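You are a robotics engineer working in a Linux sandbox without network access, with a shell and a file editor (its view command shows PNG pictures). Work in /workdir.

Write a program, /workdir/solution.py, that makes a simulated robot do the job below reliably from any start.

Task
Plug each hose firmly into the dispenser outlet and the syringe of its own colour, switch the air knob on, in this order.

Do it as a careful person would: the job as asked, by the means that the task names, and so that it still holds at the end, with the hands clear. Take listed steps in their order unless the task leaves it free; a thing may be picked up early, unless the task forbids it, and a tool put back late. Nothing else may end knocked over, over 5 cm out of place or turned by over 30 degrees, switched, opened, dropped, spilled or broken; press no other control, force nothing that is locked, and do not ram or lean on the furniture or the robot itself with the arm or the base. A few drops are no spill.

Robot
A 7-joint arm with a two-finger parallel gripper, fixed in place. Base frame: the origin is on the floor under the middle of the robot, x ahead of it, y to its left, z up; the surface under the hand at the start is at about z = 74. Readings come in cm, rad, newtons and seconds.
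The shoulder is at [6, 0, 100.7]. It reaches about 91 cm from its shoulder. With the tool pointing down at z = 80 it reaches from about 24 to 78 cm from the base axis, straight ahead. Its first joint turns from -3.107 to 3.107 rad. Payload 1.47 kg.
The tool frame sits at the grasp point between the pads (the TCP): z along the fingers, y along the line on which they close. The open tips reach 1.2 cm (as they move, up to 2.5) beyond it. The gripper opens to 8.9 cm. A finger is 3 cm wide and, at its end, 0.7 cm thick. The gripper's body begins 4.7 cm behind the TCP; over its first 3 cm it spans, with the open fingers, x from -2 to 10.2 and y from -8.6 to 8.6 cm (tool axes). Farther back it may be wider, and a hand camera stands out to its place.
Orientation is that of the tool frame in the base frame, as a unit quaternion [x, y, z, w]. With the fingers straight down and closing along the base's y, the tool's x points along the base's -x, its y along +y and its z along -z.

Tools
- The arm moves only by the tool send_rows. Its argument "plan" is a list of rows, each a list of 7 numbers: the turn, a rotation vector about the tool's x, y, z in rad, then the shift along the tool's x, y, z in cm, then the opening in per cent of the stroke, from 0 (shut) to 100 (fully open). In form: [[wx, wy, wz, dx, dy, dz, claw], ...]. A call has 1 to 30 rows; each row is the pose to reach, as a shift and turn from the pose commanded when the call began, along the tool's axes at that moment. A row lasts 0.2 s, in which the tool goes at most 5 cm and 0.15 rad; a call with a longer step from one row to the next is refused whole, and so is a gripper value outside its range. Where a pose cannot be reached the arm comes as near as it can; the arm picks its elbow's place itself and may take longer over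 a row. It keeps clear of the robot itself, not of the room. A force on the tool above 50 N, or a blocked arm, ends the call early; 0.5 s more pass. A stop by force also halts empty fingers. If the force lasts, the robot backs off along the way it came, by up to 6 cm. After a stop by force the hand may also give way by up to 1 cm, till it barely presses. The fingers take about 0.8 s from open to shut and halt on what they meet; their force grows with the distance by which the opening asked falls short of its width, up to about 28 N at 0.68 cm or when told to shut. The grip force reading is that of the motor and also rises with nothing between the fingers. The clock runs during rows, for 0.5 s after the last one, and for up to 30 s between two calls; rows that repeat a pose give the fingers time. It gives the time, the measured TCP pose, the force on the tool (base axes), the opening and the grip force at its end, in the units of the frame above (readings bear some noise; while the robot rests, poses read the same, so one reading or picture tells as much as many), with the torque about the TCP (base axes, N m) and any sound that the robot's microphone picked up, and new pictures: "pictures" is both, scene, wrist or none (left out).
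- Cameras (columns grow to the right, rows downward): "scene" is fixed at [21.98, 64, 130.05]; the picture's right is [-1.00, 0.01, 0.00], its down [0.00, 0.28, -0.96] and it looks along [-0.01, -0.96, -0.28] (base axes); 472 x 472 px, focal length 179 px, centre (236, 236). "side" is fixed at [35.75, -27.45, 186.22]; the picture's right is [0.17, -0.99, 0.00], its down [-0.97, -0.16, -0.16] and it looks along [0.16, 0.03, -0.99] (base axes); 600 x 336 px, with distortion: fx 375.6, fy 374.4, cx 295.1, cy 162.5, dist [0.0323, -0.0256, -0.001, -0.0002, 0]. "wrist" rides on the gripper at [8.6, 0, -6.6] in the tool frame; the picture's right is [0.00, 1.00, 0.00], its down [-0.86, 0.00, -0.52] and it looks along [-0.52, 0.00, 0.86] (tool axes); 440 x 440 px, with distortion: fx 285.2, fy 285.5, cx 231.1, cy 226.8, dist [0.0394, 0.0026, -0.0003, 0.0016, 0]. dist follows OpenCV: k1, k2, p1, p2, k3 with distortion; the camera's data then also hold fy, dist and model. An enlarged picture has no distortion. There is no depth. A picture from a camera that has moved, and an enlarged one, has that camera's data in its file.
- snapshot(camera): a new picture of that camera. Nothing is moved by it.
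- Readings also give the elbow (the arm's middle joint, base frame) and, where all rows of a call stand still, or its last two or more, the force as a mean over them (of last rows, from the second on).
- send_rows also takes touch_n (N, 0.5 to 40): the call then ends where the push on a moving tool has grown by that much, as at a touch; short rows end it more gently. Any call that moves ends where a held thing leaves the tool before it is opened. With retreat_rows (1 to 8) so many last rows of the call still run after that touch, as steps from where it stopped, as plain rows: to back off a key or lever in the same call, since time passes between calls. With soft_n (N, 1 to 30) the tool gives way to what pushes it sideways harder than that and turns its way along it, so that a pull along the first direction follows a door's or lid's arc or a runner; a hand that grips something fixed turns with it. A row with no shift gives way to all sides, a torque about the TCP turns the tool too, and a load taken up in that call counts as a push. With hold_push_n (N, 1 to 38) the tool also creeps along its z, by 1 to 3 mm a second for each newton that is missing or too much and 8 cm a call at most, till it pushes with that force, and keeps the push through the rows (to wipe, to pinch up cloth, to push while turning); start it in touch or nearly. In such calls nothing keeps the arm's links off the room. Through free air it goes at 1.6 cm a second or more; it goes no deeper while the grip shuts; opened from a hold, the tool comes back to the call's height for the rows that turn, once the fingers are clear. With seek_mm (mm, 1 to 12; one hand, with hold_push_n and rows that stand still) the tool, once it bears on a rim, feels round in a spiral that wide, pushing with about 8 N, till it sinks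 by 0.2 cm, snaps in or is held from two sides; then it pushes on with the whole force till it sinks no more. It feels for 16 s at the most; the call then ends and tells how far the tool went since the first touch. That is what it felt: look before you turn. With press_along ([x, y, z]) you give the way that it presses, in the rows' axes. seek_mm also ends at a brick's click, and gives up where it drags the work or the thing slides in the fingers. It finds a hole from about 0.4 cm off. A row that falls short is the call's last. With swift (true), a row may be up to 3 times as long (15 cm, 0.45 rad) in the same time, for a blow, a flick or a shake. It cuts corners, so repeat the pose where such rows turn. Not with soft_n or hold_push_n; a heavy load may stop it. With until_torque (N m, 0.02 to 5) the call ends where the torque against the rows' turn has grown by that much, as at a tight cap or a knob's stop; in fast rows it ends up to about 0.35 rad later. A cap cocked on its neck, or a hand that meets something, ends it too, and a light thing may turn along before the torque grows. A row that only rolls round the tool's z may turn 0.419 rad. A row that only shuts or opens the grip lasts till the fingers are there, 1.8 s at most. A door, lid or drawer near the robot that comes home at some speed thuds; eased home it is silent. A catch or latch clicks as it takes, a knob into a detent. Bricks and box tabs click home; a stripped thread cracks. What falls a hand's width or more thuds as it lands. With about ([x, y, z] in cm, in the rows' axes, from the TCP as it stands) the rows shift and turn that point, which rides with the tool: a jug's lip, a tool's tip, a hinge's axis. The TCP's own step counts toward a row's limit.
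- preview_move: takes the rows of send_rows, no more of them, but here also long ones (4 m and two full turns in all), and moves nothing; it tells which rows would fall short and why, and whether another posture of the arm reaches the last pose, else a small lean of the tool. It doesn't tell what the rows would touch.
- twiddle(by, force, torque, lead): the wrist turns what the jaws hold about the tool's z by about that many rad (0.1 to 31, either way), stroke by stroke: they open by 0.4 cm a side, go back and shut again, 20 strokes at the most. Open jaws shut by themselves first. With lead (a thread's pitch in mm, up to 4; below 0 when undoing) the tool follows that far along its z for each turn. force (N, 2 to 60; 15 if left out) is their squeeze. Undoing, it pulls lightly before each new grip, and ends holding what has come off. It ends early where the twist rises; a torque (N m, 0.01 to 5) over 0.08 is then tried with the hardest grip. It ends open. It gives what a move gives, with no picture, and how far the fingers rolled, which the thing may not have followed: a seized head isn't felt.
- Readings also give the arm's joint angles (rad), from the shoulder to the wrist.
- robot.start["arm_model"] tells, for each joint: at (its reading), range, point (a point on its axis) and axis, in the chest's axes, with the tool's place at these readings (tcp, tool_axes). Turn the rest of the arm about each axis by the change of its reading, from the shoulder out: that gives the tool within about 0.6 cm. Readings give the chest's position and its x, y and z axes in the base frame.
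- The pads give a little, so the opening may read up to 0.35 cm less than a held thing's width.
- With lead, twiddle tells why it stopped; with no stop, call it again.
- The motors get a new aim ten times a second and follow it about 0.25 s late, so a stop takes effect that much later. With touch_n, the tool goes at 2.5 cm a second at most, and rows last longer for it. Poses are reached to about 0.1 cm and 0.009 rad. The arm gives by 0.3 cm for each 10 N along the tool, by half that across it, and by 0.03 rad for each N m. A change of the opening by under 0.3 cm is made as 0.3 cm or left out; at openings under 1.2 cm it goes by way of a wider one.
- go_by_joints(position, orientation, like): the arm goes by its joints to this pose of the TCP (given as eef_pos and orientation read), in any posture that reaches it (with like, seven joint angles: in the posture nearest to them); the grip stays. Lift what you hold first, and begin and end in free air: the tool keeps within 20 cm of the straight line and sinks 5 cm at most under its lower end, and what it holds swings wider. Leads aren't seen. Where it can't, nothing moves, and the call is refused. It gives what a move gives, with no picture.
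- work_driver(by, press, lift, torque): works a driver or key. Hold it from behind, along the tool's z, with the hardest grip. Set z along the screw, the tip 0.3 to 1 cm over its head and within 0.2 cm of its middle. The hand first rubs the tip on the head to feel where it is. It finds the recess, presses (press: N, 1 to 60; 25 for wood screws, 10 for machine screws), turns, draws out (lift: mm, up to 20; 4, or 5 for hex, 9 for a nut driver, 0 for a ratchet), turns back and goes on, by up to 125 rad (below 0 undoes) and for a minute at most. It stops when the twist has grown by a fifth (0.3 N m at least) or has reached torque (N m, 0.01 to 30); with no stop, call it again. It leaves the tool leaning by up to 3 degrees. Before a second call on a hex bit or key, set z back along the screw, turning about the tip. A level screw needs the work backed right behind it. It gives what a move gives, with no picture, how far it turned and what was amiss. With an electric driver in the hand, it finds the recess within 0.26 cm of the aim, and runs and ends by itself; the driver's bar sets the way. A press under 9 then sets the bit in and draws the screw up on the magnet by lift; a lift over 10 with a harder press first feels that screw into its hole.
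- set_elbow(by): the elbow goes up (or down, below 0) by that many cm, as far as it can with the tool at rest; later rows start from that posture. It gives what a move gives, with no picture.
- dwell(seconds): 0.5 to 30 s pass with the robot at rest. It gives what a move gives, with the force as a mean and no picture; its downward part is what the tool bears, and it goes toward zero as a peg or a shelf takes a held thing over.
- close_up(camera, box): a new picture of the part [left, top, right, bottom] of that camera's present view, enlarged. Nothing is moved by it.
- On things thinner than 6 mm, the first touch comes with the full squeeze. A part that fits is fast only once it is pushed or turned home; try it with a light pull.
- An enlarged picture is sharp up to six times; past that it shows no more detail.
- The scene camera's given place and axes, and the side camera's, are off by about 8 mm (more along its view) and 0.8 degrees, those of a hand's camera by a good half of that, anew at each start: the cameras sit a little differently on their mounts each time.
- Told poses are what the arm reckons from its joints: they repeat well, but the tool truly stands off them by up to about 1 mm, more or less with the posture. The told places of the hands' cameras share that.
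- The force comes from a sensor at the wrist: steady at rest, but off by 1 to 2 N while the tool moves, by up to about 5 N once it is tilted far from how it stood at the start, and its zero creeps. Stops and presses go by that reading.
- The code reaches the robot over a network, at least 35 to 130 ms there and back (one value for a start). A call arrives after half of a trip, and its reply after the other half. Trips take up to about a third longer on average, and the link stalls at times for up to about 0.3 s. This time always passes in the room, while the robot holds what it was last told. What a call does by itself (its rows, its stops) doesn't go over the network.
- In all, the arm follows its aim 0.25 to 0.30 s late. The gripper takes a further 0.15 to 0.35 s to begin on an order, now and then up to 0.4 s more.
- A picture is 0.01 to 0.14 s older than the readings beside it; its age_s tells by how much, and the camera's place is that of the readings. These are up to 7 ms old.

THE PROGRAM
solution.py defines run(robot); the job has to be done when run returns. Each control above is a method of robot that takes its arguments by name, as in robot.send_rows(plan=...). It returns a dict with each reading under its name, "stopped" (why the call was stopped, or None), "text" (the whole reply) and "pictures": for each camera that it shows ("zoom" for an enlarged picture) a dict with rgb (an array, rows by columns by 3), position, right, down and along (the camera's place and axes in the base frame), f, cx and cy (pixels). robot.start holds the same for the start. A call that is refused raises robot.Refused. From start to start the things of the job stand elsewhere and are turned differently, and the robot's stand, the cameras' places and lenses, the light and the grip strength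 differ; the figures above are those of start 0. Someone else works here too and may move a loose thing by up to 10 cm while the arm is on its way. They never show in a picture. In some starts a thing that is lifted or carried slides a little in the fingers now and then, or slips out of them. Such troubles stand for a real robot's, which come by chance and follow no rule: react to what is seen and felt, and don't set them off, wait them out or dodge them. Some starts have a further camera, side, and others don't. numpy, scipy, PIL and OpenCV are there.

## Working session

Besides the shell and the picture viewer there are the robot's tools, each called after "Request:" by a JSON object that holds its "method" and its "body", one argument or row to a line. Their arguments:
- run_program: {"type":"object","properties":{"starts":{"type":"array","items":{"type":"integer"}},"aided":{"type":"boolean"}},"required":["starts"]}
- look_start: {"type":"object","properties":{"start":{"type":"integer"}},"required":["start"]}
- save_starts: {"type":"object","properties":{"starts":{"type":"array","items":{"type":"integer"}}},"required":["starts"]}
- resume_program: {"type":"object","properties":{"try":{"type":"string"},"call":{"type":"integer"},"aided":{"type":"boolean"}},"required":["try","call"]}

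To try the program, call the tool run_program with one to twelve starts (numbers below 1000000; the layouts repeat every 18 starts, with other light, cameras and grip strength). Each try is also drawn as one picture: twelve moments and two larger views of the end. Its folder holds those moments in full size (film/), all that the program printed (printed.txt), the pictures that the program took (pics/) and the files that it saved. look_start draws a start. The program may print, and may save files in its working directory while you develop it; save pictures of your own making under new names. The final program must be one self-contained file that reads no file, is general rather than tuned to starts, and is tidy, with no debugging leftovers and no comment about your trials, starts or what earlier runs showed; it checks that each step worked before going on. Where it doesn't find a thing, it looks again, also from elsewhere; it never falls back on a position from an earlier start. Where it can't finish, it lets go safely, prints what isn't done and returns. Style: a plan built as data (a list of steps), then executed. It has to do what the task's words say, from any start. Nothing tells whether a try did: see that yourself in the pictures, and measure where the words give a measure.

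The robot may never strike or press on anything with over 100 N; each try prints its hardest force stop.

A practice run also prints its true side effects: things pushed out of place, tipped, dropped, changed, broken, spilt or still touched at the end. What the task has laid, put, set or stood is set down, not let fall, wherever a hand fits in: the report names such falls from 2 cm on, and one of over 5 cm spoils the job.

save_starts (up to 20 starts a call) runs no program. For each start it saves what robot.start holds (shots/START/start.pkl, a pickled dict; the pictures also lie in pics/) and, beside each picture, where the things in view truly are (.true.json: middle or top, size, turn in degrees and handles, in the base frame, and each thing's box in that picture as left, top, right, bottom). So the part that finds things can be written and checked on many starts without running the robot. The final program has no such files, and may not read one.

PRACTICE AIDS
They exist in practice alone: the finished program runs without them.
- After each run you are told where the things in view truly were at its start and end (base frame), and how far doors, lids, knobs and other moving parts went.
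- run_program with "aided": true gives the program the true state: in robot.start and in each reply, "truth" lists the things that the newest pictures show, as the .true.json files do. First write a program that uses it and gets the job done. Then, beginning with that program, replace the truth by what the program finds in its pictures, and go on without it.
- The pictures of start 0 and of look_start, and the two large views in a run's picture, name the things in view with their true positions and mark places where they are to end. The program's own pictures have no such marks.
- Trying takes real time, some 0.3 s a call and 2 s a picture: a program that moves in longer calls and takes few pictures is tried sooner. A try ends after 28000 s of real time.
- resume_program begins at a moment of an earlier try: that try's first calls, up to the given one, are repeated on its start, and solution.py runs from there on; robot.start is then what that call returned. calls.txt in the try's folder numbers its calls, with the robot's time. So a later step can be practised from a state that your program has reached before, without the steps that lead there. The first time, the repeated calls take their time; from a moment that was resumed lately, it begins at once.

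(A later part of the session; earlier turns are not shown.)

View /workdir/m.png

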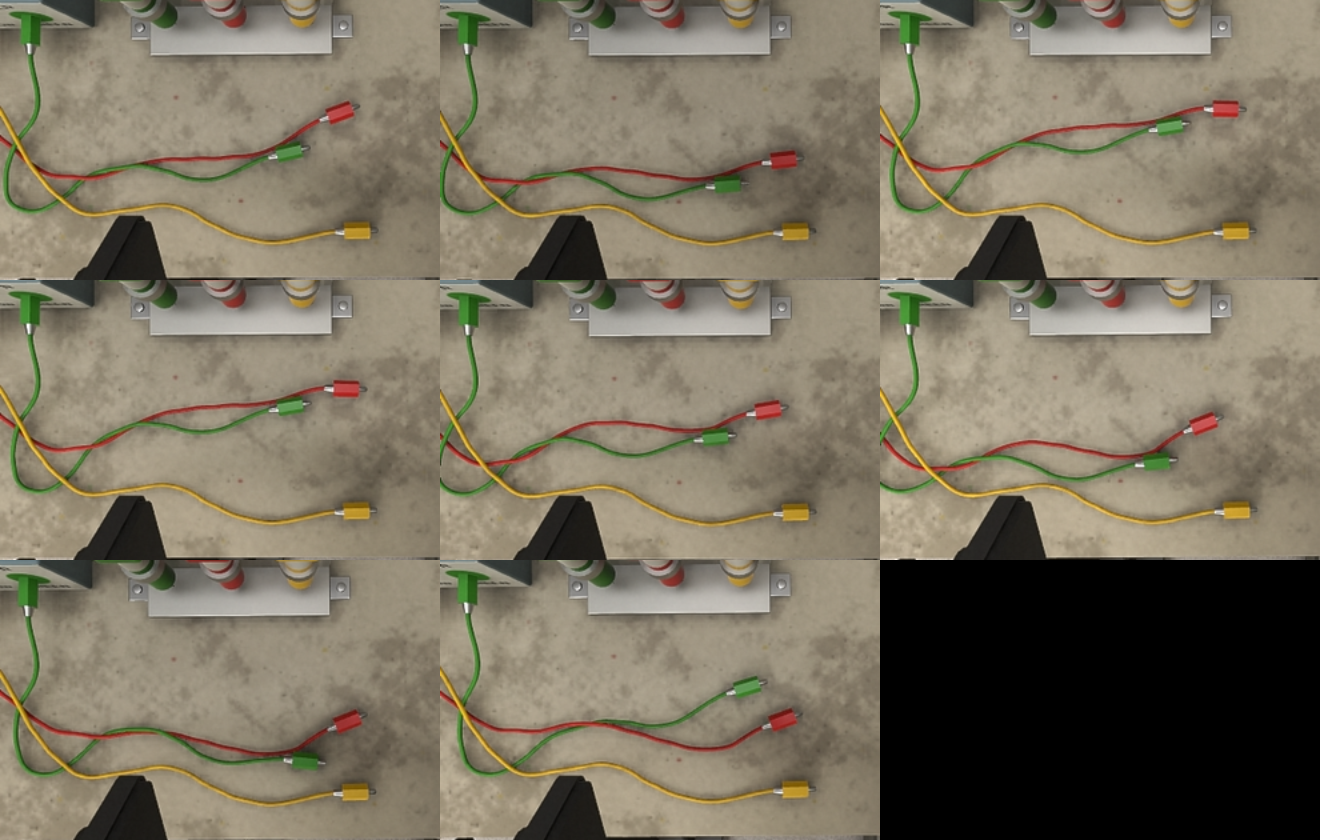

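```bash
cd /workdir && wc -l src/*.py && cat build.py && cat src/a_base.py
```

```text
  316 src/a_base.py
  355 src/b_vision.py
  299 src/c_bench.py
  823 src/d_job.py
 1793 total
import sys,re
s=''.join(open(f'src/{n}.py').read() for n in ('a_base','b_vision','c_bench','d_job'))
if len(sys.argv)>1 and sys.argv[1]=='final':
    s=''.join(l for l in s.splitlines(True) if not l.rstrip().endswith('# DEV'))
elif len(sys.argv)>1: s+=open(sys.argv[1]).read()
compile(s,'solution.py','exec'); open('solution.py','w').write(s)
"""Plug three hoses between an enamel dispenser and its syringes, then switch the air on.

Lengths are in cm, angles in rad and forces in N. Everything is found with the wrist camera.
"""
import itertools
from contextlib import suppress
from dataclasses import dataclass, replace
from functools import cached_property, lru_cache

import cv2
import numpy as np
from scipy import ndimage
from scipy.optimize import least_squares
from scipy.spatial.transform import Rotation
import pickle, time  # DEV
np.set_printoptions(precision=2, suppress=True, linewidth=200)  # DEV
def note(*a):  # DEV
    with open('log.txt', 'a') as f: print(*a, file=f)  # DEV

DEG = np.pi / 180
UP = np.array([0.0, 0.0, 1.0])
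TABLE = 74.0
COLOURS = ('red', 'yellow', 'green')

# A plug is a hexagonal body with a pin in front and a ferrule behind. Its x points to the pin.
BODY = 2.6
CORNER = 0.866
FLAT = 0.75
PIN = 0.95
TIP = BODY / 2 + PIN
HOSE = 0.45


class Failed(Exception):
    """A step cannot be finished."""


class Mishap(Failed):
    """A move went wrong in a way that another attempt may put right."""


# ---------------------------------------------------------------------------- geometry

def unit(vector):
    return np.asarray(vector, float) / np.linalg.norm(vector)


def wrap(angle):
    return (angle + np.pi) % (2 * np.pi) - np.pi


def spin(vector):
    return Rotation.from_rotvec(vector).as_matrix()


def spin_of(matrix):
    return Rotation.from_matrix(matrix).as_rotvec()


def towards(heading):
    return np.array([np.cos(heading), np.sin(heading), 0.0])


def heading_of(vector):
    return np.arctan2(vector[1], vector[0])


def attitude(heading, pitch):
    """Hand axes with the camera on the side of heading and the fingers swung that way by pitch."""
    ahead = towards(heading)
    x = np.cos(pitch) * ahead + np.sin(pitch) * UP
    z = np.sin(pitch) * ahead - np.cos(pitch) * UP
    return np.column_stack([x, np.cross(z, x), z])


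def aligning(source, target):
    """The least rotation that takes one unit vector to another."""
    axis = np.cross(source, target)
    return spin(axis / (np.linalg.norm(axis) + 1e-12) * np.arccos(np.clip(source @ target, -1, 1)))


@dataclass(frozen=True, eq=False)
class Pose:
    p: np.ndarray
    R: np.ndarray

    def __call__(self, points):
        return np.asarray(points, float) @ self.R.T + self.p

    def __mul__(self, other):
        return Pose(self(other.p), self.R @ other.R)

    def __sub__(self, shift):
        return Pose(self.p - shift, self.R)

    def __add__(self, shift):
        return Pose(self.p + shift, self.R)

    def local(self, points):
        return (np.asarray(points, float) - self.p) @ self.R

    def inverse(self):
        return Pose(-self.p @ self.R, self.R.T)

    def varied(self, change):
        """Shifted and turned along its own axes."""
        return self * Pose(change[:3], spin(change[3:]))


def prism(back, front, radius):
    angles = np.arange(6) * np.pi / 3
    return np.array([[x, radius * np.cos(a), radius * np.sin(a)] for x in (back, front) for a in angles])


def corners(low, high):
    return np.array(list(itertools.product(*zip(low, high))), float)


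def box_surface(low, high, spacing=1.0):
    axes = [np.linspace(a, b, int(np.ceil((b - a) / spacing)) + 1) for a, b in zip(low, high)]
    grid = np.array(list(itertools.product(*axes)))
    return grid[(np.isclose(grid, low) | np.isclose(grid, high)).any(1)]


PLUG_BODY = prism(-BODY / 2, BODY / 2, CORNER)
PLUG_PIN = prism(BODY / 2, TIP, 0.33)
PLUG_FERRULE = prism(-BODY / 2 - 0.9, -BODY / 2, 0.58)
PLUG_TAIL = prism(-BODY / 2 - 2.0, -BODY / 2 - 0.7, 0.58)


# ---------------------------------------------------------------------------- the arm

STROKE = 8.9
PAD = 1.5


def reach_of_fingers(width):
    """How far the finger tips stand beyond the TCP at this opening."""
    return np.sqrt(5.5 ** 2 - (width / 2 - 0.89) ** 2) - 3.0


@lru_cache(maxsize=None)
def hand_points(width):
    """Points on the outside of the hand, in the tool frame."""
    tip, inner = reach_of_fingers(width), width / 2
    finger = [((-1.5, inner, tip - 1.6), (1.5, inner + 0.75, tip)),
              ((-1.6, inner, tip - 3.8), (1.6, inner + 1.6, tip - 1.6)),
              ((-1.8, inner, tip - 4.8), (1.8, inner + 2.8, tip - 3.8)),
              ((-2.0, inner, -6.0), (2.0, inner + 4.1, tip - 4.8))]
    body = [((-2.2, -5.3, -7.7), (2.2, 5.3, -4.7)), ((-3.8, -5.3, -15), (3.8, 5.3, -7.7)),
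            ((6.5, -2.3, -10), (11.6, 2.3, -5.3)), ((3.8, -1.2, -16), (10, 1.2, -10)),
            ((-6.6, -3, -14), (-3.8, 3, -9)), ((-4.2, -4.2, -29), (4.2, 4.2, -15))]
    one = np.vstack([box_surface(*box) for box in finger])
    return np.vstack([one, one * [1, -1, 1]] + [box_surface(*box, 1.6) for box in body])


class Chain:
    """Kinematics and springiness of the arm."""

    JOINT_GIVE = np.array([1.2, 1.1, 1.1, 1.1, 1.1, 1.9, 1.9]) * 1e-3
    TOOL_GIVE = np.array([1.6, 1.6, 2.8]) * 1e-4
    TOOL_TWIST = 0.026
    CENTRING = np.array([0, 0, 0.2, 0, 0.06, 0, 0.01])
    POST = np.array([-10.5, 17.0])      # the robot's own camera post

    def __init__(self, start):
        model = start['arm_model']
        chest = Pose(np.array(start['chest position']), np.array(start['chest axes']).T)
        self.rest = np.array(model['at'])
        self.limits = np.array(model['range']) + [0.04, -0.04]
        self.points = chest(model['point'])
        self.axes = np.array([unit(axis) for axis in model['axis']]) @ chest.R.T
        self.tool = Pose(chest(model['tcp']), spin(spin_of(chest.R @ np.array(model['tool_axes']).T)))
        self.shoulder = self.points[0]

    def forward(self, joints):
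        """The tool's pose, and the point and axis of each joint."""
        link, points, axes = Pose(np.zeros(3), np.eye(3)), [], []
        for turn, point, axis in zip(spin(self.axes * (joints - self.rest)[:, None]), self.points, self.axes):
            points.append(link(point))
            axes.append(link.R @ axis)
            link = link * Pose(point - turn @ point, turn)
        return link * self.tool, np.array(points), np.array(axes)

    def jacobian(self, joints, length):
        tool, points, axes = self.forward(joints)
        return tool, np.vstack([np.cross(axes, tool.p - points).T / length, axes.T])

    def off_post(self, joints):
        """The room between the arm and the post."""
        if joints[0] < 1.2:
            return np.inf
        tool, points, _ = self.forward(joints)
        links = np.linspace(points[[1, 3, 5]], [points[3], points[5], tool.p], 8).reshape(-1, 3)
        return np.linalg.norm(links[:, :2] - self.POST, axis=1).min() - 10.5

    def solve(self, pose, seed, centring=5):
        """Joint angles near seed that reach pose, or None."""
        joints = np.array(seed, float)
        for step in range(centring + 25):
            tool, jacobian = self.jacobian(joints, 30)
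            error = np.r_[(pose.p - tool.p) / 30, spin_of(pose.R @ tool.R.T)]
            if step >= centring and np.linalg.norm(error) < 2e-3:
                return joints
            inverse = jacobian.T @ np.linalg.inv(jacobian @ jacobian.T + 1e-3 * np.eye(6))
            change = inverse @ error
            if step < centring:
                urge = self.CENTRING * joints
                urge[0] += 0.1 * max(0.0, 6 - self.off_post(joints))
                change -= (np.eye(7) - inverse @ jacobian) @ urge
            joints = np.clip(joints + change * min(1, 0.3 / (np.abs(change).max() + 1e-9)), *self.limits.T)
        return None

    def bearing(self, point):
        return heading_of(point - self.shoulder)

    def heading(self, pose):
        """Where the camera's side of the hand points, unwrapped the way the wrist has to turn."""
        bearing = self.bearing(pose.p)
        return bearing + wrap(heading_of(pose.R[:, 1]) + np.pi / 2 - bearing)

    def posture(self, pose):
        """The elbow-up joint angles that reach pose, or None."""
        bearing = self.bearing(pose.p)
        roll = np.clip(bearing - self.heading(pose), -2.9, 2.9)
        return self.solve(pose, [bearing, 0, 0, 1.7, 0, 1.4, roll], centring=30)

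    def line(self, start, end, pace, turn):
        """Poses on the straight way from start to end, at most pace and turn apart."""
        first, last = self.heading(start), self.heading(end)
        upright = spin(-first * UP) @ start.R
        tilt = spin_of(spin(-last * UP) @ end.R @ upright.T)
        steps = max(np.linalg.norm(end.p - start.p) / pace, np.linalg.norm(np.abs(tilt) + abs(last - first) * UP) / turn)
        shares = np.linspace(0, 1, int(steps) + 2)[1:]
        return [Pose(start.p + s * (end.p - start.p), spin((first + s * (last - first)) * UP) @ spin(s * tilt) @ upright)
                for s in shares]

    def compliance(self, joints):
        """Shift (m) and turn of the tool for each N and N m on it, in base axes."""
        tool, jacobian = self.jacobian(joints, 100)
        give = (jacobian * self.JOINT_GIVE) @ jacobian.T
        give[:3, :3] += tool.R @ np.diag(self.TOOL_GIVE) @ tool.R.T
        give[3:, 3:] += self.TOOL_TWIST * np.eye(3)
        return give


class Arm:
    """Moves the robot and keeps its latest readings."""

    def __init__(self, robot):
        self.robot = robot
        self.chain = Chain(robot.start)
        self.opening = 100.0
        self.sounds = ''
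        self.read(robot.start)

    def read(self, reply):
        self.pose = Pose(np.array(reply['eef_pos']), Rotation.from_quat(reply['orientation']).as_matrix())
        self.joints = np.array(reply['joint angles'])
        self.width = reply['gripper_width']
        self.force = np.array(reply.get('mean force', reply['wrist_force']))
        self.stopped = reply.get('stopped')
        self.sounds += ' '.join(line for line in reply['text'].splitlines() if line.startswith('heard'))
        self.clock = reply['clock']; self.reply = reply  # DEV
        if self.stopped or 'heard' in reply['text']: note('   !', self.clock, self.stopped, [l for l in reply['text'].splitlines() if l.startswith('heard')])  # DEV

    def send(self, poses, **options):
        rows = [[*spin_of(self.pose.R.T @ pose.R), *self.pose.local(pose.p), self.opening] for pose in poses]
        try:
            self.read(self.robot.send_rows(plan=np.array(rows).tolist(), pictures='none', **options))
        except self.robot.Refused as refusal:
            raise Mishap(f'a move was refused: {refusal}') from refusal

    def slide(self, *route, pace=3.0, turn=0.11, **options):
        """Go along straight lines through the poses of route; a stop on the way ends the move."""
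        poses = [self.pose]
        for pose in route:
            poses += self.chain.line(poses[-1], pose, pace, turn)
        poses = poses[1:] + poses[-1:]
        for first in range(0, len(poses), 30):
            self.send(poses[first:first + 30], **options)
            if self.stopped:
                return

    def move(self, *route, **options):
        """Like slide, but the hand has to arrive."""
        self.slide(*route, **options)
        if self.stopped:
            raise Mishap(f'the move was stopped: {self.stopped}')
        if np.linalg.norm(self.pose.p - route[-1].p) > 1.2:
            raise Mishap('the arm fell short')

    def swing(self, pose, joints):
        """Go to pose by the joints. False, with nothing moved, where the robot finds no way."""
        try:
            self.read(self.robot.go_by_joints(position=pose.p.tolist(), like=joints.tolist(),
                                              orientation=Rotation.from_matrix(pose.R).as_quat().tolist()))
        except self.robot.Refused:
            note('   refused', repr(__import__('sys').exc_info()[1]), pose.p, joints, self.joints)  # DEV
            return False
        if self.stopped:
            raise Mishap(f'the move was stopped: {self.stopped}')
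        return True

    def nudge(self, shift=(0, 0, 0), turn=(0, 0, 0)):
        """Change the commanded pose a little, then stand still to feel the force."""
        steps = int(max(np.linalg.norm(shift) / 0.6, np.linalg.norm(turn) / 0.05)) + 1
        poses = [Pose(self.pose.p + np.multiply(shift, s), spin(np.multiply(turn, s)) @ self.pose.R)
                 for s in np.linspace(0, 1, steps + 1)[1:]]
        self.send(poses + poses[-1:] * 2)

    def open_to(self, width):
        opening = 100 * width / STROKE
        if opening != self.opening:
            self.opening = opening
            self.send([self.pose])
```

```bash
cd /workdir && cat src/b_vision.py
```

```text
# ---------------------------------------------------------------------------- seeing

STRENGTH = {'red': 0.25, 'yellow': 0.28, 'green': 0.15, 'blue': 0.2}


def camera_pose(picture):
    axes = np.column_stack([picture['right'], picture['down'], picture['along']])
    return Pose(np.array(picture['position'], float), spin(spin_of(axes)))


class View:
    """One picture without distortion, and the camera that took it."""

    def __init__(self, picture, mount, gain):
        self.image = cv2.GaussianBlur(np.asarray(picture['rgb'], np.float32), (0, 0), 0.7) * np.float32(gain)
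        self.focal = picture['f']
        self.centre = np.array([picture['cx'], picture['cy']]) - 0.5
        self.told = camera_pose(picture)
        self.camera = self.told.varied(mount)
        self.hidden = np.zeros(self.image.shape[:2], bool)

    def project(self, points):
        local = self.camera.local(points)
        return self.focal * local[..., :2] / np.maximum(local[..., 2:], 0.5) + self.centre

    def rays(self, pixels):
        flat = (np.asarray(pixels, float) - self.centre) / self.focal
        rays = np.concatenate([flat, np.ones_like(flat[..., :1])], -1) @ self.camera.R.T
        return rays / np.linalg.norm(rays, axis=-1, keepdims=True)

    def on_level(self, pixels, height):
        rays = self.rays(pixels)
        return self.camera.p + rays * (height - self.camera.p[2]) / np.minimum(rays[..., 2:], -1e-3)

    def scale(self, point):
        """Pixels per cm at point."""
        return self.focal / max(self.camera.local(point)[2], 0.5)

    def sample(self, image, points, outside=0):
        pixels = self.project(points).reshape(-1, 2)
        return ndimage.map_coordinates(np.float32(image), pixels.T[::-1], order=1, cval=outside)

    def outline(self, points):
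        """The mask of the convex hull of points."""
        mask = np.zeros(self.hidden.shape, np.uint8)
        cv2.fillConvexPoly(mask, cv2.convexHull(np.int32(np.round(self.project(points)))), 1)
        return mask > 0

    @cached_property
    def chroma(self):
        red, green, blue = np.moveaxis(self.image, 2, 0)
        off_yellow = 2 * np.maximum(0, 0.6 * red - green) + 3 * np.maximum(0, green - red)
        return {'red': red - np.maximum(green, blue) - np.abs(green - blue),
                'yellow': np.minimum(red, green) - blue - off_yellow,
                'green': green - np.maximum(red, blue),
                'blue': blue - red}

    @cached_property
    def strength(self):
        return {colour: chroma / (self.image.max(2) + 12) for colour, chroma in self.chroma.items()}

    def mask(self, colour):
        return (self.strength[colour] > STRENGTH[colour]) & ~self.hidden

    @cached_property
    def clutter(self):
        return np.any([self.mask(colour) for colour in COLOURS], axis=0)

    @cached_property
    def table_scale(self):
        return self.scale(self.on_level(np.array(self.hidden.shape) / 2, TABLE + FLAT))

    def bridged(self, colour):
        """The mask of that colour, carried on under the hoses that cross it."""
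        mask = self.mask(colour)
        closed = cv2.morphologyEx(np.uint8(mask), cv2.MORPH_CLOSE, disc(0.55 * self.table_scale)) > 0
        return mask | closed & ndimage.binary_dilation(self.clutter & ~mask, iterations=3)

    def fill_glare(self, colour, width):
        """Carry that colour across washed-out stripes of that many pixels."""
        self.strength[colour] = ndimage.grey_closing(self.strength[colour] * ~self.hidden, size=(1, int(width) | 1))

    def thick(self, mask, scale=None):
        """What in mask is thicker than a hose, on the table or at that scale."""
        return cv2.morphologyEx(np.uint8(mask), cv2.MORPH_OPEN, disc(0.42 * (scale or self.table_scale))) > 0

    def hide_hose(self, colour, point):
        """Blank out the hose of that colour round a plug at point."""
        mask, scale = self.mask(colour), self.scale(point)
        self.hidden |= cv2.dilate(np.uint8(mask), disc(2)) > cv2.dilate(np.uint8(self.thick(mask, scale)), disc(0.6 * scale))


class Eye:
    """The wrist camera."""

    def __init__(self, arm):
        picture = arm.robot.start['pictures']['wrist']
        self.arm = arm
        self.seat = arm.pose.inverse() * camera_pose(picture)
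        self.lens = View(picture, np.zeros(6), np.ones(3))
        self.mount = np.zeros(6)
        self.gain = np.ones(3)

    def aimed(self, target, distance, axes, above=0.0):
        """The hand's pose that shows target at that distance, and that angle above the middle."""
        sight = self.seat([0, -distance * np.sin(above), distance * np.cos(above)])
        return Pose(target - axes @ sight, axes)

    def hand_in(self, view):
        """Where the hand stood when view was taken."""
        return view.told * self.seat.inverse()

    def look(self, points=None, margin=3.0):
        """A picture of points with that margin round them, or of the whole view."""
        size = min(self.lens.hidden.shape)
        middle, half = np.full(2, size / 2), size // 2 - 1
        if points is not None:
            self.lens.camera = (self.arm.pose * self.seat).varied(self.mount)
            pixels = self.lens.project(points).reshape(-1, 2)
            spread = np.ptp(pixels, axis=0).max() / 2 + margin * self.lens.scale(np.reshape(points, (-1, 3)).mean(0))
            half = int(np.clip(spread, size / 12, half))
            middle = np.clip((pixels.min(0) + pixels.max(0)) / 2, half, size - half)
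        left, top = int(middle[0] - half), int(middle[1] - half)
        reply = self.arm.robot.close_up(camera='wrist', box=[left, top, left + 2 * half, top + 2 * half])
        self.truth = reply.get('truth')  # DEV
        return View(reply['pictures']['zoom'], self.mount, self.gain)

    def balance(self, view):
        """Set the colour gains so that the table in view comes out grey."""
        table = np.median(view.image[:len(view.image) * 6 // 10].reshape(-1, 3), axis=0)
        self.gain = self.gain * table.mean() / table
        view.image *= np.float32(table.mean() / table)


def disc(radius):
    radius = max(1, int(round(radius)))
    return cv2.getStructuringElement(cv2.MORPH_ELLIPSE, (2 * radius + 1, 2 * radius + 1))


def blobs(mask, least):
    """The pixels (column, row) of each patch of mask that has that many."""
    labels, _ = ndimage.label(mask)
    groups = ndimage.value_indices(labels, ignore_value=0).values()
    return [np.column_stack([columns, rows]) for rows, columns in groups if len(rows) >= least]


def find_holes(view, colour):
    """Middles of the uncoloured spots that lie within that colour, the largest first."""
    chroma, found = view.chroma[colour], []
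    vivid = view.mask(colour) & (chroma > 0.55 * ndimage.grey_closing(chroma, size=int(view.focal / 25) | 1))
    for pixels in blobs(ndimage.binary_fill_holes(vivid) & ~vivid, 3):
        (left, top), (right, bottom) = np.maximum(pixels.min(0) - 6, 0), pixels.max(0) + 7
        patch = chroma[top:bottom, left:right]
        core = np.zeros(patch.shape, bool)
        core[pixels[:, 1] - top, pixels[:, 0] - left] = True
        near = ndimage.binary_dilation(core, iterations=2)
        around = ndimage.binary_dilation(near, iterations=2) & ~near
        weight = np.clip(1.6 - 2 * patch / max(np.median(patch[around]), 1), 0, 1) * near
        if vivid[top:bottom, left:right][around].mean() > 0.85 and weight.sum() > 2:
            row, column = ndimage.center_of_mass(weight)
            found.append((weight.sum(), np.array([column + left, row + top])))
    return [middle for _, middle in sorted(found, key=lambda hole: -hole[0])]


def find_knobs(view):
    """Outlines of dark round things that stand on something blue, the largest first."""
    scale = view.focal / max(view.camera.p[2] - TABLE - 10, 10)
    brightness, found = view.image.max(2), []
    for top in blobs(view.mask('blue'), 25 * scale ** 2):
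        face = np.zeros(brightness.shape, np.uint8)
        cv2.fillConvexPoly(face, cv2.convexHull(np.int32(top)), 1)
        dark = face * (brightness < 0.62 * np.median(brightness[top[:, 1], top[:, 0]])) * ~view.mask('blue')
        dark = cv2.morphologyEx(cv2.morphologyEx(dark, cv2.MORPH_CLOSE, disc(0.25 * scale)), cv2.MORPH_OPEN, disc(0.4 * scale))
        for pixels in blobs(dark, 2.5 * scale ** 2):
            middle, sides, _ = cv2.minAreaRect(np.float32(pixels))
            if max(sides) < min(1.5 * min(sides), 5 * scale):
                found.append((np.array(middle), max(sides) / 2))
    return sorted(found, key=lambda knob: -knob[1])


def crossing(sightings):
    """The point nearest to the rays of (view, pixel) pairs, and by how much they miss it."""
    origins = np.array([view.camera.p for view, _ in sightings])
    across = np.array([np.eye(3) - np.outer(*[view.rays(pixel)] * 2) for view, pixel in sightings])
    point = np.linalg.lstsq(across.sum(0), np.einsum('nij,nj->i', across, origins), rcond=None)[0]
    return point, np.linalg.norm(np.einsum('nij,nj->ni', across, point - origins), axis=1).max()


def triangulate(sightings):
    """All points above the table on which two sightings from different places agree, best first."""
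    found = []
    for pair in itertools.combinations(sightings, 2):
        if np.linalg.norm(pair[0][0].camera.p - pair[1][0].camera.p) > 7:
            point, miss = crossing(pair)
            if miss < 0.9 and TABLE + 2 < point[2] < TABLE + 25:
                found.append((miss, point))
    return [point for _, point in sorted(found, key=lambda pair: pair[0])]


def row_of_three(candidates):
    """One point of each colour such that the three stand in a level row, or None."""
    for points in itertools.product(*[candidates[colour][:8] for colour in COLOURS]):
        points = np.array(points)
        extents = np.linalg.svd(points - points.mean(0), compute_uv=False)
        gaps = np.linalg.norm(points - np.roll(points, 1, axis=0), axis=1)
        if np.ptp(points[:, 2]) < 2.0 and extents[1] < 1.3 and gaps.min() > 3 and gaps.max() < 25:
            return dict(zip(COLOURS, points))
    return None


def adjust(sightings, points):
    """Fit the camera's mount and the points to (view, index, pixel) sightings; also give the misses."""
    def misses(values):
        for view in {sighting[0] for sighting in sightings}:
            view.camera = view.told.varied(values[:6])
        places = values[6:].reshape(-1, 3)
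        return np.array([(view.project(places[i]) - pixel) / view.scale(places[i]) for view, i, pixel in sightings])

    def residuals(values):
        return np.r_[misses(values).ravel() / 0.02, values[:3] / 0.4, values[3:6] / 0.008]

    values = least_squares(residuals, np.r_[np.zeros(6), np.ravel(points)], loss='soft_l1', f_scale=2).x
    return values[:6], values[6:].reshape(-1, 3), np.linalg.norm(misses(values), axis=1)


def depth_inside(view, points, pixels):
    """How many pixels each pixel lies within the picture of the hull of points."""
    shown = view.project(points)
    hull = shown[cv2.convexHull(np.float32(shown), returnPoints=False)[:, 0]]
    edges = np.roll(hull, -1, axis=0) - hull
    normals = np.column_stack([-edges[:, 1], edges[:, 0]]) / (np.linalg.norm(edges, axis=1, keepdims=True) + 1e-9)
    return (pixels @ normals.T - (hull * normals).sum(1)).min(1)


def fit_plug(view, colour, guess, spread):
    """Fit a plug's body to the colour in view. Gives its pose and how well the two overlap (0 to 1).

    spread is the doubt in guess along and about its axes.
    """
    scale = view.scale(guess.p)
    coloured = np.clip(view.strength[colour] / STRENGTH[colour] - 0.5, 0, 1)
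    covers = [PLUG_PIN, PLUG_TAIL] + [PLUG_FERRULE] * bool(guess.local(view.camera.p)[0] < -BODY)
    stride = max(1, int(scale / 40))
    unknown = view.hidden | ndimage.binary_dilation(view.clutter & ~view.mask(colour), iterations=2)
    grid = np.argwhere(~unknown[::stride, ::stride])[:, ::-1] * stride
    grid = grid[np.linalg.norm(grid - view.project(guess.p), axis=1) < 3.5 * scale]
    change, blur = np.zeros(6), 2.0
    for band, slack in ((1.0, 0.12), (0.5, 0.05), (0.25, 0.02), (0.12, 0.015)):
        pose = guess.varied(change)
        telling = np.all([depth_inside(view, pose(cover), grid) < 0 for cover in covers], axis=0)
        pixels = grid[telling & (np.abs(depth_inside(view, pose(PLUG_BODY), grid)) < max(band * scale, 3))]
        if len(pixels) < 20:
            return pose, 0.0
        seen = coloured[pixels[:, 1], pixels[:, 0]]
        weight = 2 * np.sqrt(blur / scale) * stride / (scale * max(slack, 0.4 / scale))

        def residuals(values):
            depth = depth_inside(view, guess.varied(values)(PLUG_BODY), pixels) / blur
            return np.r_[weight * (np.clip(0.5 + depth, 0, 1) - seen) * np.sqrt(1 + np.abs(depth)), values / spread]

        change = least_squares(residuals, change, x_scale=np.minimum(spread, 0.1), max_nfev=15, ftol=1e-4).x
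    pose = guess.varied(change)
    depth = depth_inside(view, pose(PLUG_BODY), grid[telling])
    seen = coloured[grid[telling, 1], grid[telling, 0]] > 0.5
    return pose, (seen & (depth > 0)).sum() / max(1, ((depth > 0) | seen & (depth > -0.4 * scale)).sum())


def lying(centre, heading, tilt=0.0):
    """The pose of a plug on the table: flat, or nose down by tilt."""
    height = max(FLAT * np.cos(tilt) + BODY / 2 * np.sin(tilt), 0.25 * np.cos(tilt) + TIP * np.sin(tilt))
    return Pose(np.r_[centre[:2], TABLE + height], spin(heading * UP) @ spin([0, tilt, 0]))


def tilt_of(plug):
    return -np.arcsin(plug.R[2, 0])


def fit_resting(views, colour, plug):
    """How plug rests in these close views, for a hanging hose may lift its tail. The last view places it."""
    options = []
    for tilt in np.arange(0, 41, 2) * DEG:
        guess = lying(plug.p, heading_of(plug.R[:, 0]), tilt)
        fits = [fit_plug(view, colour, guess, np.array([0.5, 0.5, 0.02, 0.1, 0.002, 0.3])) for view in views]
        match, pose = np.mean([match for _, match in fits]), fits[-1][0]
        options.append((match - 0.015 * (tilt > 0), lying(pose.p, heading_of(pose.R[:, 0]), tilt)))
        if options[0][0] > 0.98:
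            break
    note('   resting', round(options[0][0], 3), [(round(o[0], 3), round(tilt_of(o[1]) / DEG)) for o in [max(options, key=lambda o: o[0])]])  # DEV
    return max(options, key=lambda option: option[0])[1]


def find_plugs(view, colour):
    """Poses of the plugs of that colour that lie on the table in view."""
    mask, found = view.mask(colour), []
    behind = np.array([[-x, y, -0.2] for x in np.arange(2.4, 3.5, 0.1) for y in np.arange(-0.6, 0.7, 0.1)])
    for pixels in blobs(view.thick(view.bridged(colour)), 1.2 * view.table_scale ** 2):
        points = view.on_level(pixels, TABLE + FLAT)
        length = np.linalg.svd(points - points.mean(0), full_matrices=False)[2][0]
        guess = max((lying(points.mean(0), heading_of(side * length)) for side in (1, -1)),
                    key=lambda pose: view.sample(mask, pose(behind)).mean())
        pose, match = fit_plug(view, colour, guess, np.array([1, 1, 0.06, 0.1, 0.04, 0.5]))
        hose = view.sample(mask, pose(behind)).mean(), view.sample(mask, pose(behind * [-1, 1, 1])).mean()
        note('    blob', colour, pose.p, round(heading_of(pose.R[:, 0]) / DEG), 'overlap', round(match, 2), np.array(hose))  # DEV
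        if match > 0.78 and max(hose) > 0.06 and abs(pose.p[2] - TABLE - FLAT) < 1.5:
            found.append(pose if hose[0] >= hose[1] else pose.varied(np.r_[np.zeros(5), np.pi]))
    return found


def find_hose(view, colour):
    """(point, heading) along the lone stretches of that colour's hose on the table."""
    mask, found = view.mask(colour), []
    for pixels in blobs(view.bridged(colour), 20):
        points = view.on_level(pixels[mask[pixels[:, 1], pixels[:, 0]]], TABLE + HOSE / 2)
        if len(points) < 20 or np.ptp(points, axis=0).max() < 8:
            continue
        for index in np.unique(np.round(points[:, :2] / 1.2), axis=0, return_index=True)[1]:
            near = points[np.linalg.norm(points - points[index], axis=1) < 1.3]
            if len(near) >= 12:
                _, extents, axes = np.linalg.svd(near - near.mean(0), full_matrices=False)
                extents = extents / np.sqrt(len(near))
                if extents[0] > 0.55 and extents[1] < 0.21:
                    found.append((near.mean(0), heading_of(axes[0])))
    return found


def find_meetings(view, one, other):
    """Points on the table where the hoses of two colours touch or cross."""
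    near = [ndimage.binary_dilation(view.mask(colour), disc(0.45 * view.table_scale)) for colour in (one, other)]
    return view.on_level(np.argwhere(near[0] & near[1])[:, ::-1], TABLE + HOSE)


def find_crossings(view, under, over):
    """Points on the table where the hose of one colour is cut in two by the other."""
    beside = ndimage.binary_dilation(view.mask(over), disc(0.3 * view.table_scale))
    hose = view.mask(under) & ~ndimage.binary_dilation(view.thick(view.mask(under)), disc(0.4 * view.table_scale))
    pieces = [pixels[beside[pixels[:, 1], pixels[:, 0]]] for pixels in blobs(hose, 0.3 * view.table_scale ** 2)]
    ends, found = [view.on_level(pixels, TABLE + HOSE) for pixels in pieces if len(pixels)], []
    for one, other in itertools.combinations(ends, 2):
        gaps = np.linalg.norm(one[:, None] - other, axis=2)
        if gaps.min() < 4:
            found.append(one[gaps.min(1).argmin()])
    return found


def carve(views, colour, points):
    """Which of the points have that colour in all views that show them, and in two at least."""
    votes = []
    for view in views:
        reach = disc(0.3 * view.scale(points.mean(0)))
        vote = np.where(view.clutter | (view.image.max(2) < 45), 0, -len(views))
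        vote[ndimage.binary_dilation(view.mask(colour), reach)] = 1
        votes.append(view.sample(vote, points))
    return np.sum(votes, axis=0) > 1.5
```

```bash
cd /workdir && cat src/c_bench.py
```

```text
# ---------------------------------------------------------------------------- the bench

@dataclass(frozen=True)
class Style:
    """How the hand stands for one kind of socket. Headings count from the way into the outlets."""
    heading: float          # of the hand at the socket
    pick_pitches: tuple     # of the hand as it takes the plug, the best first
    pitch: float            # of the hand at the socket, after the best pick
    lead: float             # how far the fingers' front corner is ahead of the plug's middle
    shoulder_pitch: float   # of the hand as it pushes a plug from behind
    rest_heading: float     # the handiest way for the plug to lie


STYLES = {'outlet': Style(0.0, (12 * DEG,), 12 * DEG, 0.9, 45 * DEG, 80 * DEG),
          'syringe': Style(-170 * DEG, (52 * DEG, 43 * DEG, 34 * DEG), -38 * DEG, 1.3, -38 * DEG, -80 * DEG)}


@dataclass(eq=False)
class Socket:
    kind: str
    colour: str
    hole: np.ndarray
    state: str = 'empty'    # then 'started' with a plug part way in, then 'home'

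    @property
    def plugged(self):
        return self.state != 'empty'

    def __str__(self):
        return f'{self.colour} {self.kind}'


class Bench:
    """The dispenser, the syringes and what else the arm must keep clear of.

    Its frame stands under the knob: x leads into the outlets, y to the left, z is the height.
    """

    DISPENSER = [((-4.6, -11.6, 0), (5.5, 7.6, TABLE + 8.6)), ((-1.6, -13.8, 0), (1.6, 9.8, TABLE + 0.7)),
                 ((-1.6, -1.6, 0), (1.6, 1.6, TABLE + 11.3))]
    ON = -45 * DEG
    SILL_AND_WALL = [((-200, -200, 98.5), (-21, -45.5, 104)), ((-200, -200, 0), (200, -65, 300))]

    def __init__(self, knob, syringes, shoulder):
        self.knob, self.shoulder = knob, shoulder
        self.sockets = [Socket('syringe', colour, hole) for colour, hole in syringes.items()]
        self.settle()

    def settle(self):
        """Work out the frame and the obstacles from where the holes now are."""
        rows = [np.array([socket.hole for socket in self.of(kind)]) for kind in STYLES if self.of(kind)]
        along = np.linalg.svd(np.vstack([row - row.mean(0) for row in rows])[:, :2])[2][0]
        inward = np.array([-along[1], along[0], 0])
        self.heading = heading_of(inward * np.sign(inward @ (self.knob - self.shoulder)))
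        self.frame = Pose(self.knob * [1, 1, 0], spin(self.heading * UP))
        caps = self.frame.local([socket.hole for socket in self.of('syringe')])
        low, high = caps.min(0) * [1, 1, 0], caps.max(0) * [1, 1, 0]
        self.rack = [(low + [-3.6, -2.8, 0], high + [3.2, 3.5, TABLE + 0.45]),
                     (low + [-1.0, -5.0, 0], high + [1.6, 5.6, TABLE + 0.7]),
                     (low + [1.5, -2.8, 0], high + [2.7, 3.5, TABLE + 9.6])]
        self.columns = [(cap * [1, 1, 0] - [1.4, 1.7, 0], cap + [1.4, 1.7, 0]) for cap in caps]
        self.front = min(low[0], self.DISPENSER[0][0][0])

    def of(self, kind):
        return [socket for socket in self.sockets if socket.kind == kind]

    def ranked(self, kind):
        """The sockets of that kind, from the one nearest to the other kind outwards."""
        middle = np.mean([socket.hole for socket in self.sockets], axis=0)
        return sorted(self.of(kind), key=lambda socket: np.linalg.norm(socket.hole - middle))

    def partner(self, socket):
        return next(other for other in self.sockets if other.colour == socket.colour and other is not socket)

    def way_in(self, socket):
        return -UP if socket.kind == 'syringe' else self.frame.R[:, 0]

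    def attitude(self, heading, pitch):
        return attitude(self.heading + heading, pitch)

    def seated(self, socket):
        """The pose of a plug that is home in socket."""
        way = self.way_in(socket)
        return Pose(socket.hole - BODY / 2 * way, np.column_stack([way, self.frame.R[:, 1], np.cross(way, self.frame.R[:, 1])]))

    def plug_boxes(self):
        ends = [self.frame.local([socket.hole, socket.hole - 4.5 * self.way_in(socket)])
                for socket in self.sockets if socket.plugged]
        return [(end.min(0) - CORNER, end.max(0) + CORNER) for end in ends]

    def boxes(self):
        return self.DISPENSER + self.rack + self.columns + self.plug_boxes()

    def gap(self, points, boxes):
        """The least distance from points to boxes, below zero inside one."""
        boxes = np.array(boxes, float)
        local = self.frame.local(points)[:, None]
        beyond = np.maximum(boxes[:, 0] - local, local - boxes[:, 1])
        return (np.linalg.norm(np.maximum(beyond, 0), axis=2) + np.minimum(beyond.max(2), 0)).min()

    def hide(self, view):
        """Blank out the coloured parts of the dispenser and the syringes in view, with their plugs."""
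        shapes = [self.frame(corners(np.add(low, [-0.5, -0.5, TABLE + 2.2]), np.add(high, 0.5))) for low, high in self.columns]
        shapes += [self.frame(corners(low - 0.3, high + 0.3)) for low, high in self.plug_boxes()]
        shapes += [socket.hole + corners((-0.2, -2.1, -2.1), (0.2, 2.1, 2.1)) @ self.frame.R.T for socket in self.of('outlet')]
        for shape in shapes:
            view.hidden |= view.outline(shape)
        return view


class Canopy:
    """How high the hoses of those colours hang over each spot in front of the station, as views show it."""

    CELL = 0.6

    def __init__(self, bench, views=(), colours=()):
        self.frame = Pose(bench.frame([bench.front - 24, -46, TABLE + 3]), bench.frame.R)
        self.top = np.zeros((40, 100))
        cells = self.frame(np.moveaxis(np.indices((40, 100, 40)), 0, -1) * self.CELL)
        for colour in colours:
            labels, _ = ndimage.label(carve(views, colour, cells.reshape(-1, 3)).reshape(40, 100, 40), np.ones((3, 3, 3)))
            hung = (labels > 0) & (np.bincount(labels.ravel())[labels] >= 15)
            self.top = np.maximum(self.top, (hung * cells[..., 2]).max(2))
        self.top = ndimage.grey_dilation(self.top, footprint=disc(2))

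    def covers(self, points):
        cells = self.frame.local(points)[:, :2] / self.CELL
        return (ndimage.map_coordinates(self.top, cells.T, order=0) > points[:, 2] - 0.5).any()


@dataclass(frozen=True)
class Grip:
    """A grip on something that lies on the table. The fingers' lowest edge comes down over spot."""
    spot: np.ndarray
    heading: float
    pitch: float
    thickness: float = 2 * CORNER
    opening: float = 2.7
    height: float = 0.1

    def pose(self):
        axes = attitude(self.heading, self.pitch)
        lowest = axes @ [-PAD * np.sign(self.pitch), 0, reach_of_fingers(self.thickness)]
        return Pose(np.r_[self.spot[:2], TABLE + self.height] - lowest, axes)

    def resembles(self, other):
        return (np.linalg.norm(self.spot - other.spot) < 1.0 and abs(wrap(self.heading - other.heading)) < 10 * DEG
                and abs(self.pitch - other.pitch) < 3 * DEG and abs(self.height - other.height) < 0.3)

    def footprint(self):
        """Points on the table that the fingers come down on or sweep over as they shut."""
        tip = reach_of_fingers(self.opening)
        edge = self.pose()([[x, 0, z] for x in np.linspace(-PAD, PAD, 13) for z in np.linspace(tip - 2, tip, 9)])
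        along = (edge[edge[:, 2] < TABLE + self.height + 0.7] - self.spot) @ towards(self.heading)
        across = np.arange(self.thickness / 2 + 0.2, self.opening / 2 + 0.85, 0.12)
        points = [[x, y, 0] for x in np.arange(along.min(), along.max(), 0.15) for y in (*across, *-across)]
        return Pose(np.r_[self.spot[:2], TABLE + HOSE / 2], spin(self.heading * UP))(points)


class Tangle:
    """What lies in the fingers' way round a plug, as one view shows it."""

    def __init__(self, view, plug):
        self.view = view
        self.all = view.clutter & ~view.outline(plug(PLUG_BODY * 1.15))
        self.plugs = np.any([view.thick(view.mask(colour)) for colour in COLOURS], axis=0) & self.all

    def share(self, mask, points):
        return self.view.sample(mask, points, outside=1).mean()

    def spares(self, grip):
        return self.share(self.plugs if grip.height > HOSE else self.all, grip.footprint()) < 0.012


def plug_grip(plug, style, pitch):
    """A grip with which a plug goes into a socket of that style. The pitch counts from the plug's own."""
    front = np.array([style.lead, 0, Grip.height - FLAT + 2 * PAD * np.sin(pitch)])
    lowest = min(plug([front, front - 2 * PAD * attitude(0, pitch)[:, 0]]), key=lambda corner: corner[2])
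    return Grip(lowest, heading_of(plug.R[:, 0]), pitch - tilt_of(plug), height=lowest[2] - TABLE)


def spare_grips(plug):
    """Grips on a plug that serve to shift it, the handiest first."""
    heading, grips = heading_of(plug.R[:, 0]), []
    for flip, pitch, ahead, skew in itertools.product((0, np.pi), np.array([0, -15, 12, 25, 40, 52, 56]) * DEG,
                                                      (0.0, 0.7, -0.7, 1.25), np.array([0, 15, -15]) * DEG):
        grip = Grip(plug.p + ahead * towards(heading), heading + flip + skew, pitch)
        cost = abs(pitch) + abs(ahead) + flip / 4 + 6 * abs(skew)
        grips.append((cost, grip))
        if abs(pitch) < 30 * DEG and not skew:
            grips.append((3 + cost + 3 * abs(pitch), replace(grip, height=HOSE + 0.06)))
    return [grip for _, grip in sorted(grips, key=lambda pair: pair[0])]


def hose_grips(hose, end):
    """Grips on the stretches of a hose, those near the point end and upright first."""
    grips = [Grip(point, along + flip, pitch, HOSE, 1.8) for point, along in hose for flip in (0, np.pi)
             for pitch in np.array([0, -15, 12, 25, 40]) * DEG if np.linalg.norm(point - end) > 3]
    return sorted(grips, key=lambda grip: np.linalg.norm(grip.spot - end) + 4 * abs(grip.pitch))


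class Pilot:
    """Takes the hand about the bench without touching anything."""

    HIGH = TABLE + 25
    FOLDED = 2.7    # the elbow angle beyond which the arm is in its own way when it swings

    def __init__(self, arm, bench):
        self.arm, self.bench, self.chain = arm, bench, arm.chain
        self.canopy = Canopy(bench)

    def clearance(self, pose, width, joints=None, held=None):
        """The room round the hand, the plug that it holds and, given the joints, the forearm."""
        hand = pose(hand_points(round(width, 1)))
        points = hand if held is None else np.vstack([hand, (pose * held)(np.vstack([PLUG_BODY, PLUG_PIN]))])
        bulk = hand[hand_points(round(width, 1))[:, 2] < -4.5]
        room = min(self.bench.gap(points, self.bench.boxes()), self.bench.gap(hand, self.bench.SILL_AND_WALL) - 1.5,
                   bulk[:, 2].min() - TABLE - 1.4)
        if joints is not None:
            elbow, wrist = self.chain.forward(joints)[1][[3, 5]]
            links = np.vstack([np.linspace(elbow, wrist, 8), np.linspace(wrist, pose([0, 0, -25]), 3)])
            room = min(room, self.bench.gap(links, self.bench.SILL_AND_WALL) - 7, self.chain.off_post(joints))
        return room

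    def passable(self, route, width, margin, held=None):
        """Whether the arm can follow the straight lines through route, with that much room or as much as at its ends."""
        joints = self.chain.posture(route[0])
        ends = [(pose.p, self.clearance(pose, width, held=held)) for pose in (route[0], route[-1])]
        for start, end in zip(route, route[1:]):
            for pose in self.chain.line(start, end, 2.0, 0.15):
                joints = None if joints is None else self.chain.solve(pose, joints, centring=2)
                needed = min(margin, *[room - 0.15 + 0.1 * np.linalg.norm(pose.p - point) for point, room in ends])
                if joints is None or self.clearance(pose, width, joints, held) < needed:
                    return False
        return True

    def snags(self, route, width, depth=30.0):
        """Whether the hand, back to that depth, comes under or against a hanging hose on the way through route."""
        hand = hand_points(width)[hand_points(width)[:, 2] > -depth]
        poses = itertools.chain(route[:1], *[self.chain.line(*leg, 1.5, 0.15) for leg in zip(route, route[1:])])
        return self.canopy.top.any() and any(self.canopy.covers(pose(hand)) for pose in poses)

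    def admits(self, pose, width, margin):
        if self.clearance(pose, width) < margin or abs(self.chain.heading(pose) - self.chain.bearing(pose.p)) > 172 * DEG:
            return False
        joints = self.chain.posture(pose)
        return joints is not None and self.clearance(pose, width, joints) >= margin

    def hub(self):
        return Pose(self.bench.frame([-19, -10, self.HIGH + 5]), self.bench.attitude(0, 10 * DEG))

    def exits(self, pose, width):
        """Poses in the open, above pose or towards the hub, from which the arm may swing."""
        raised = pose + max(0.0, self.HIGH - pose.p[2]) * UP
        inward = (self.hub().p - raised.p) * [1, 1, 0]
        for share, sink in ((0, 0), (0.3, 0), (0.6, 0), (0.3, 6), (1, 0), (0, -6), (0.6, 9), (1, 9)):
            candidate = raised + share * inward - sink * UP * (pose.p[2] < self.HIGH - sink)
            for _ in range(4):
                if not self.admits(candidate, width, 2.0):
                    break
                if self.chain.posture(candidate)[3] < self.FOLDED:
                    if self.passable([pose, candidate], width, 1.5):
                        yield candidate
                    break
                candidate += 3 * towards(self.chain.bearing(candidate.p)) + 1.5 * UP

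    def reaches(self, pose, width):
        return next(self.exits(pose, width), None) is not None

    def swings_clear(self, start, end, width):
        path = [(self.chain.forward(joints)[0], joints) for joints in np.linspace(start, end, 14)]
        floor = min(path[0][0].p[2], path[-1][0].p[2], self.HIGH) - 4
        return all(pose.p[2] > floor and self.clearance(pose, width, joints) > 1.5 for pose, joints in path)

    def swing_to(self, pose):
        """Swing to a pose in the open, directly or by way of the hub. False where the robot finds no way."""
        arm, posture = self.arm, self.chain.posture(pose)
        if self.swings_clear(arm.joints, posture, arm.width) and arm.swing(pose, posture):
            return True
        note('   via hub')  # DEV
        if not arm.swing(self.hub(), self.chain.posture(self.hub())):
            arm.move(self.hub())
        return arm.swing(pose, posture)

    def go(self, goal):
        """Take the empty hand to goal, over the top of everything."""
        arm, width = self.arm, self.arm.width
        if np.linalg.norm(goal.p - arm.pose.p) < 0.3 and np.linalg.norm(spin_of(goal.R @ arm.pose.R.T)) < 0.02:
            return
        leave = next(self.exits(arm.pose, width), arm.pose + 6 * UP)
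        if np.linalg.norm(leave.p - arm.pose.p) > 1.5:
            arm.move(leave, pace=4.0)
        entry = next((entry for entry in self.exits(goal, width) if self.swing_to(entry)), None)
        if entry is None:
            raise Mishap('there is no free way to that place')
        if np.linalg.norm(goal.p - entry.p) > 0.1:
            arm.move(goal, pace=4.0)
```

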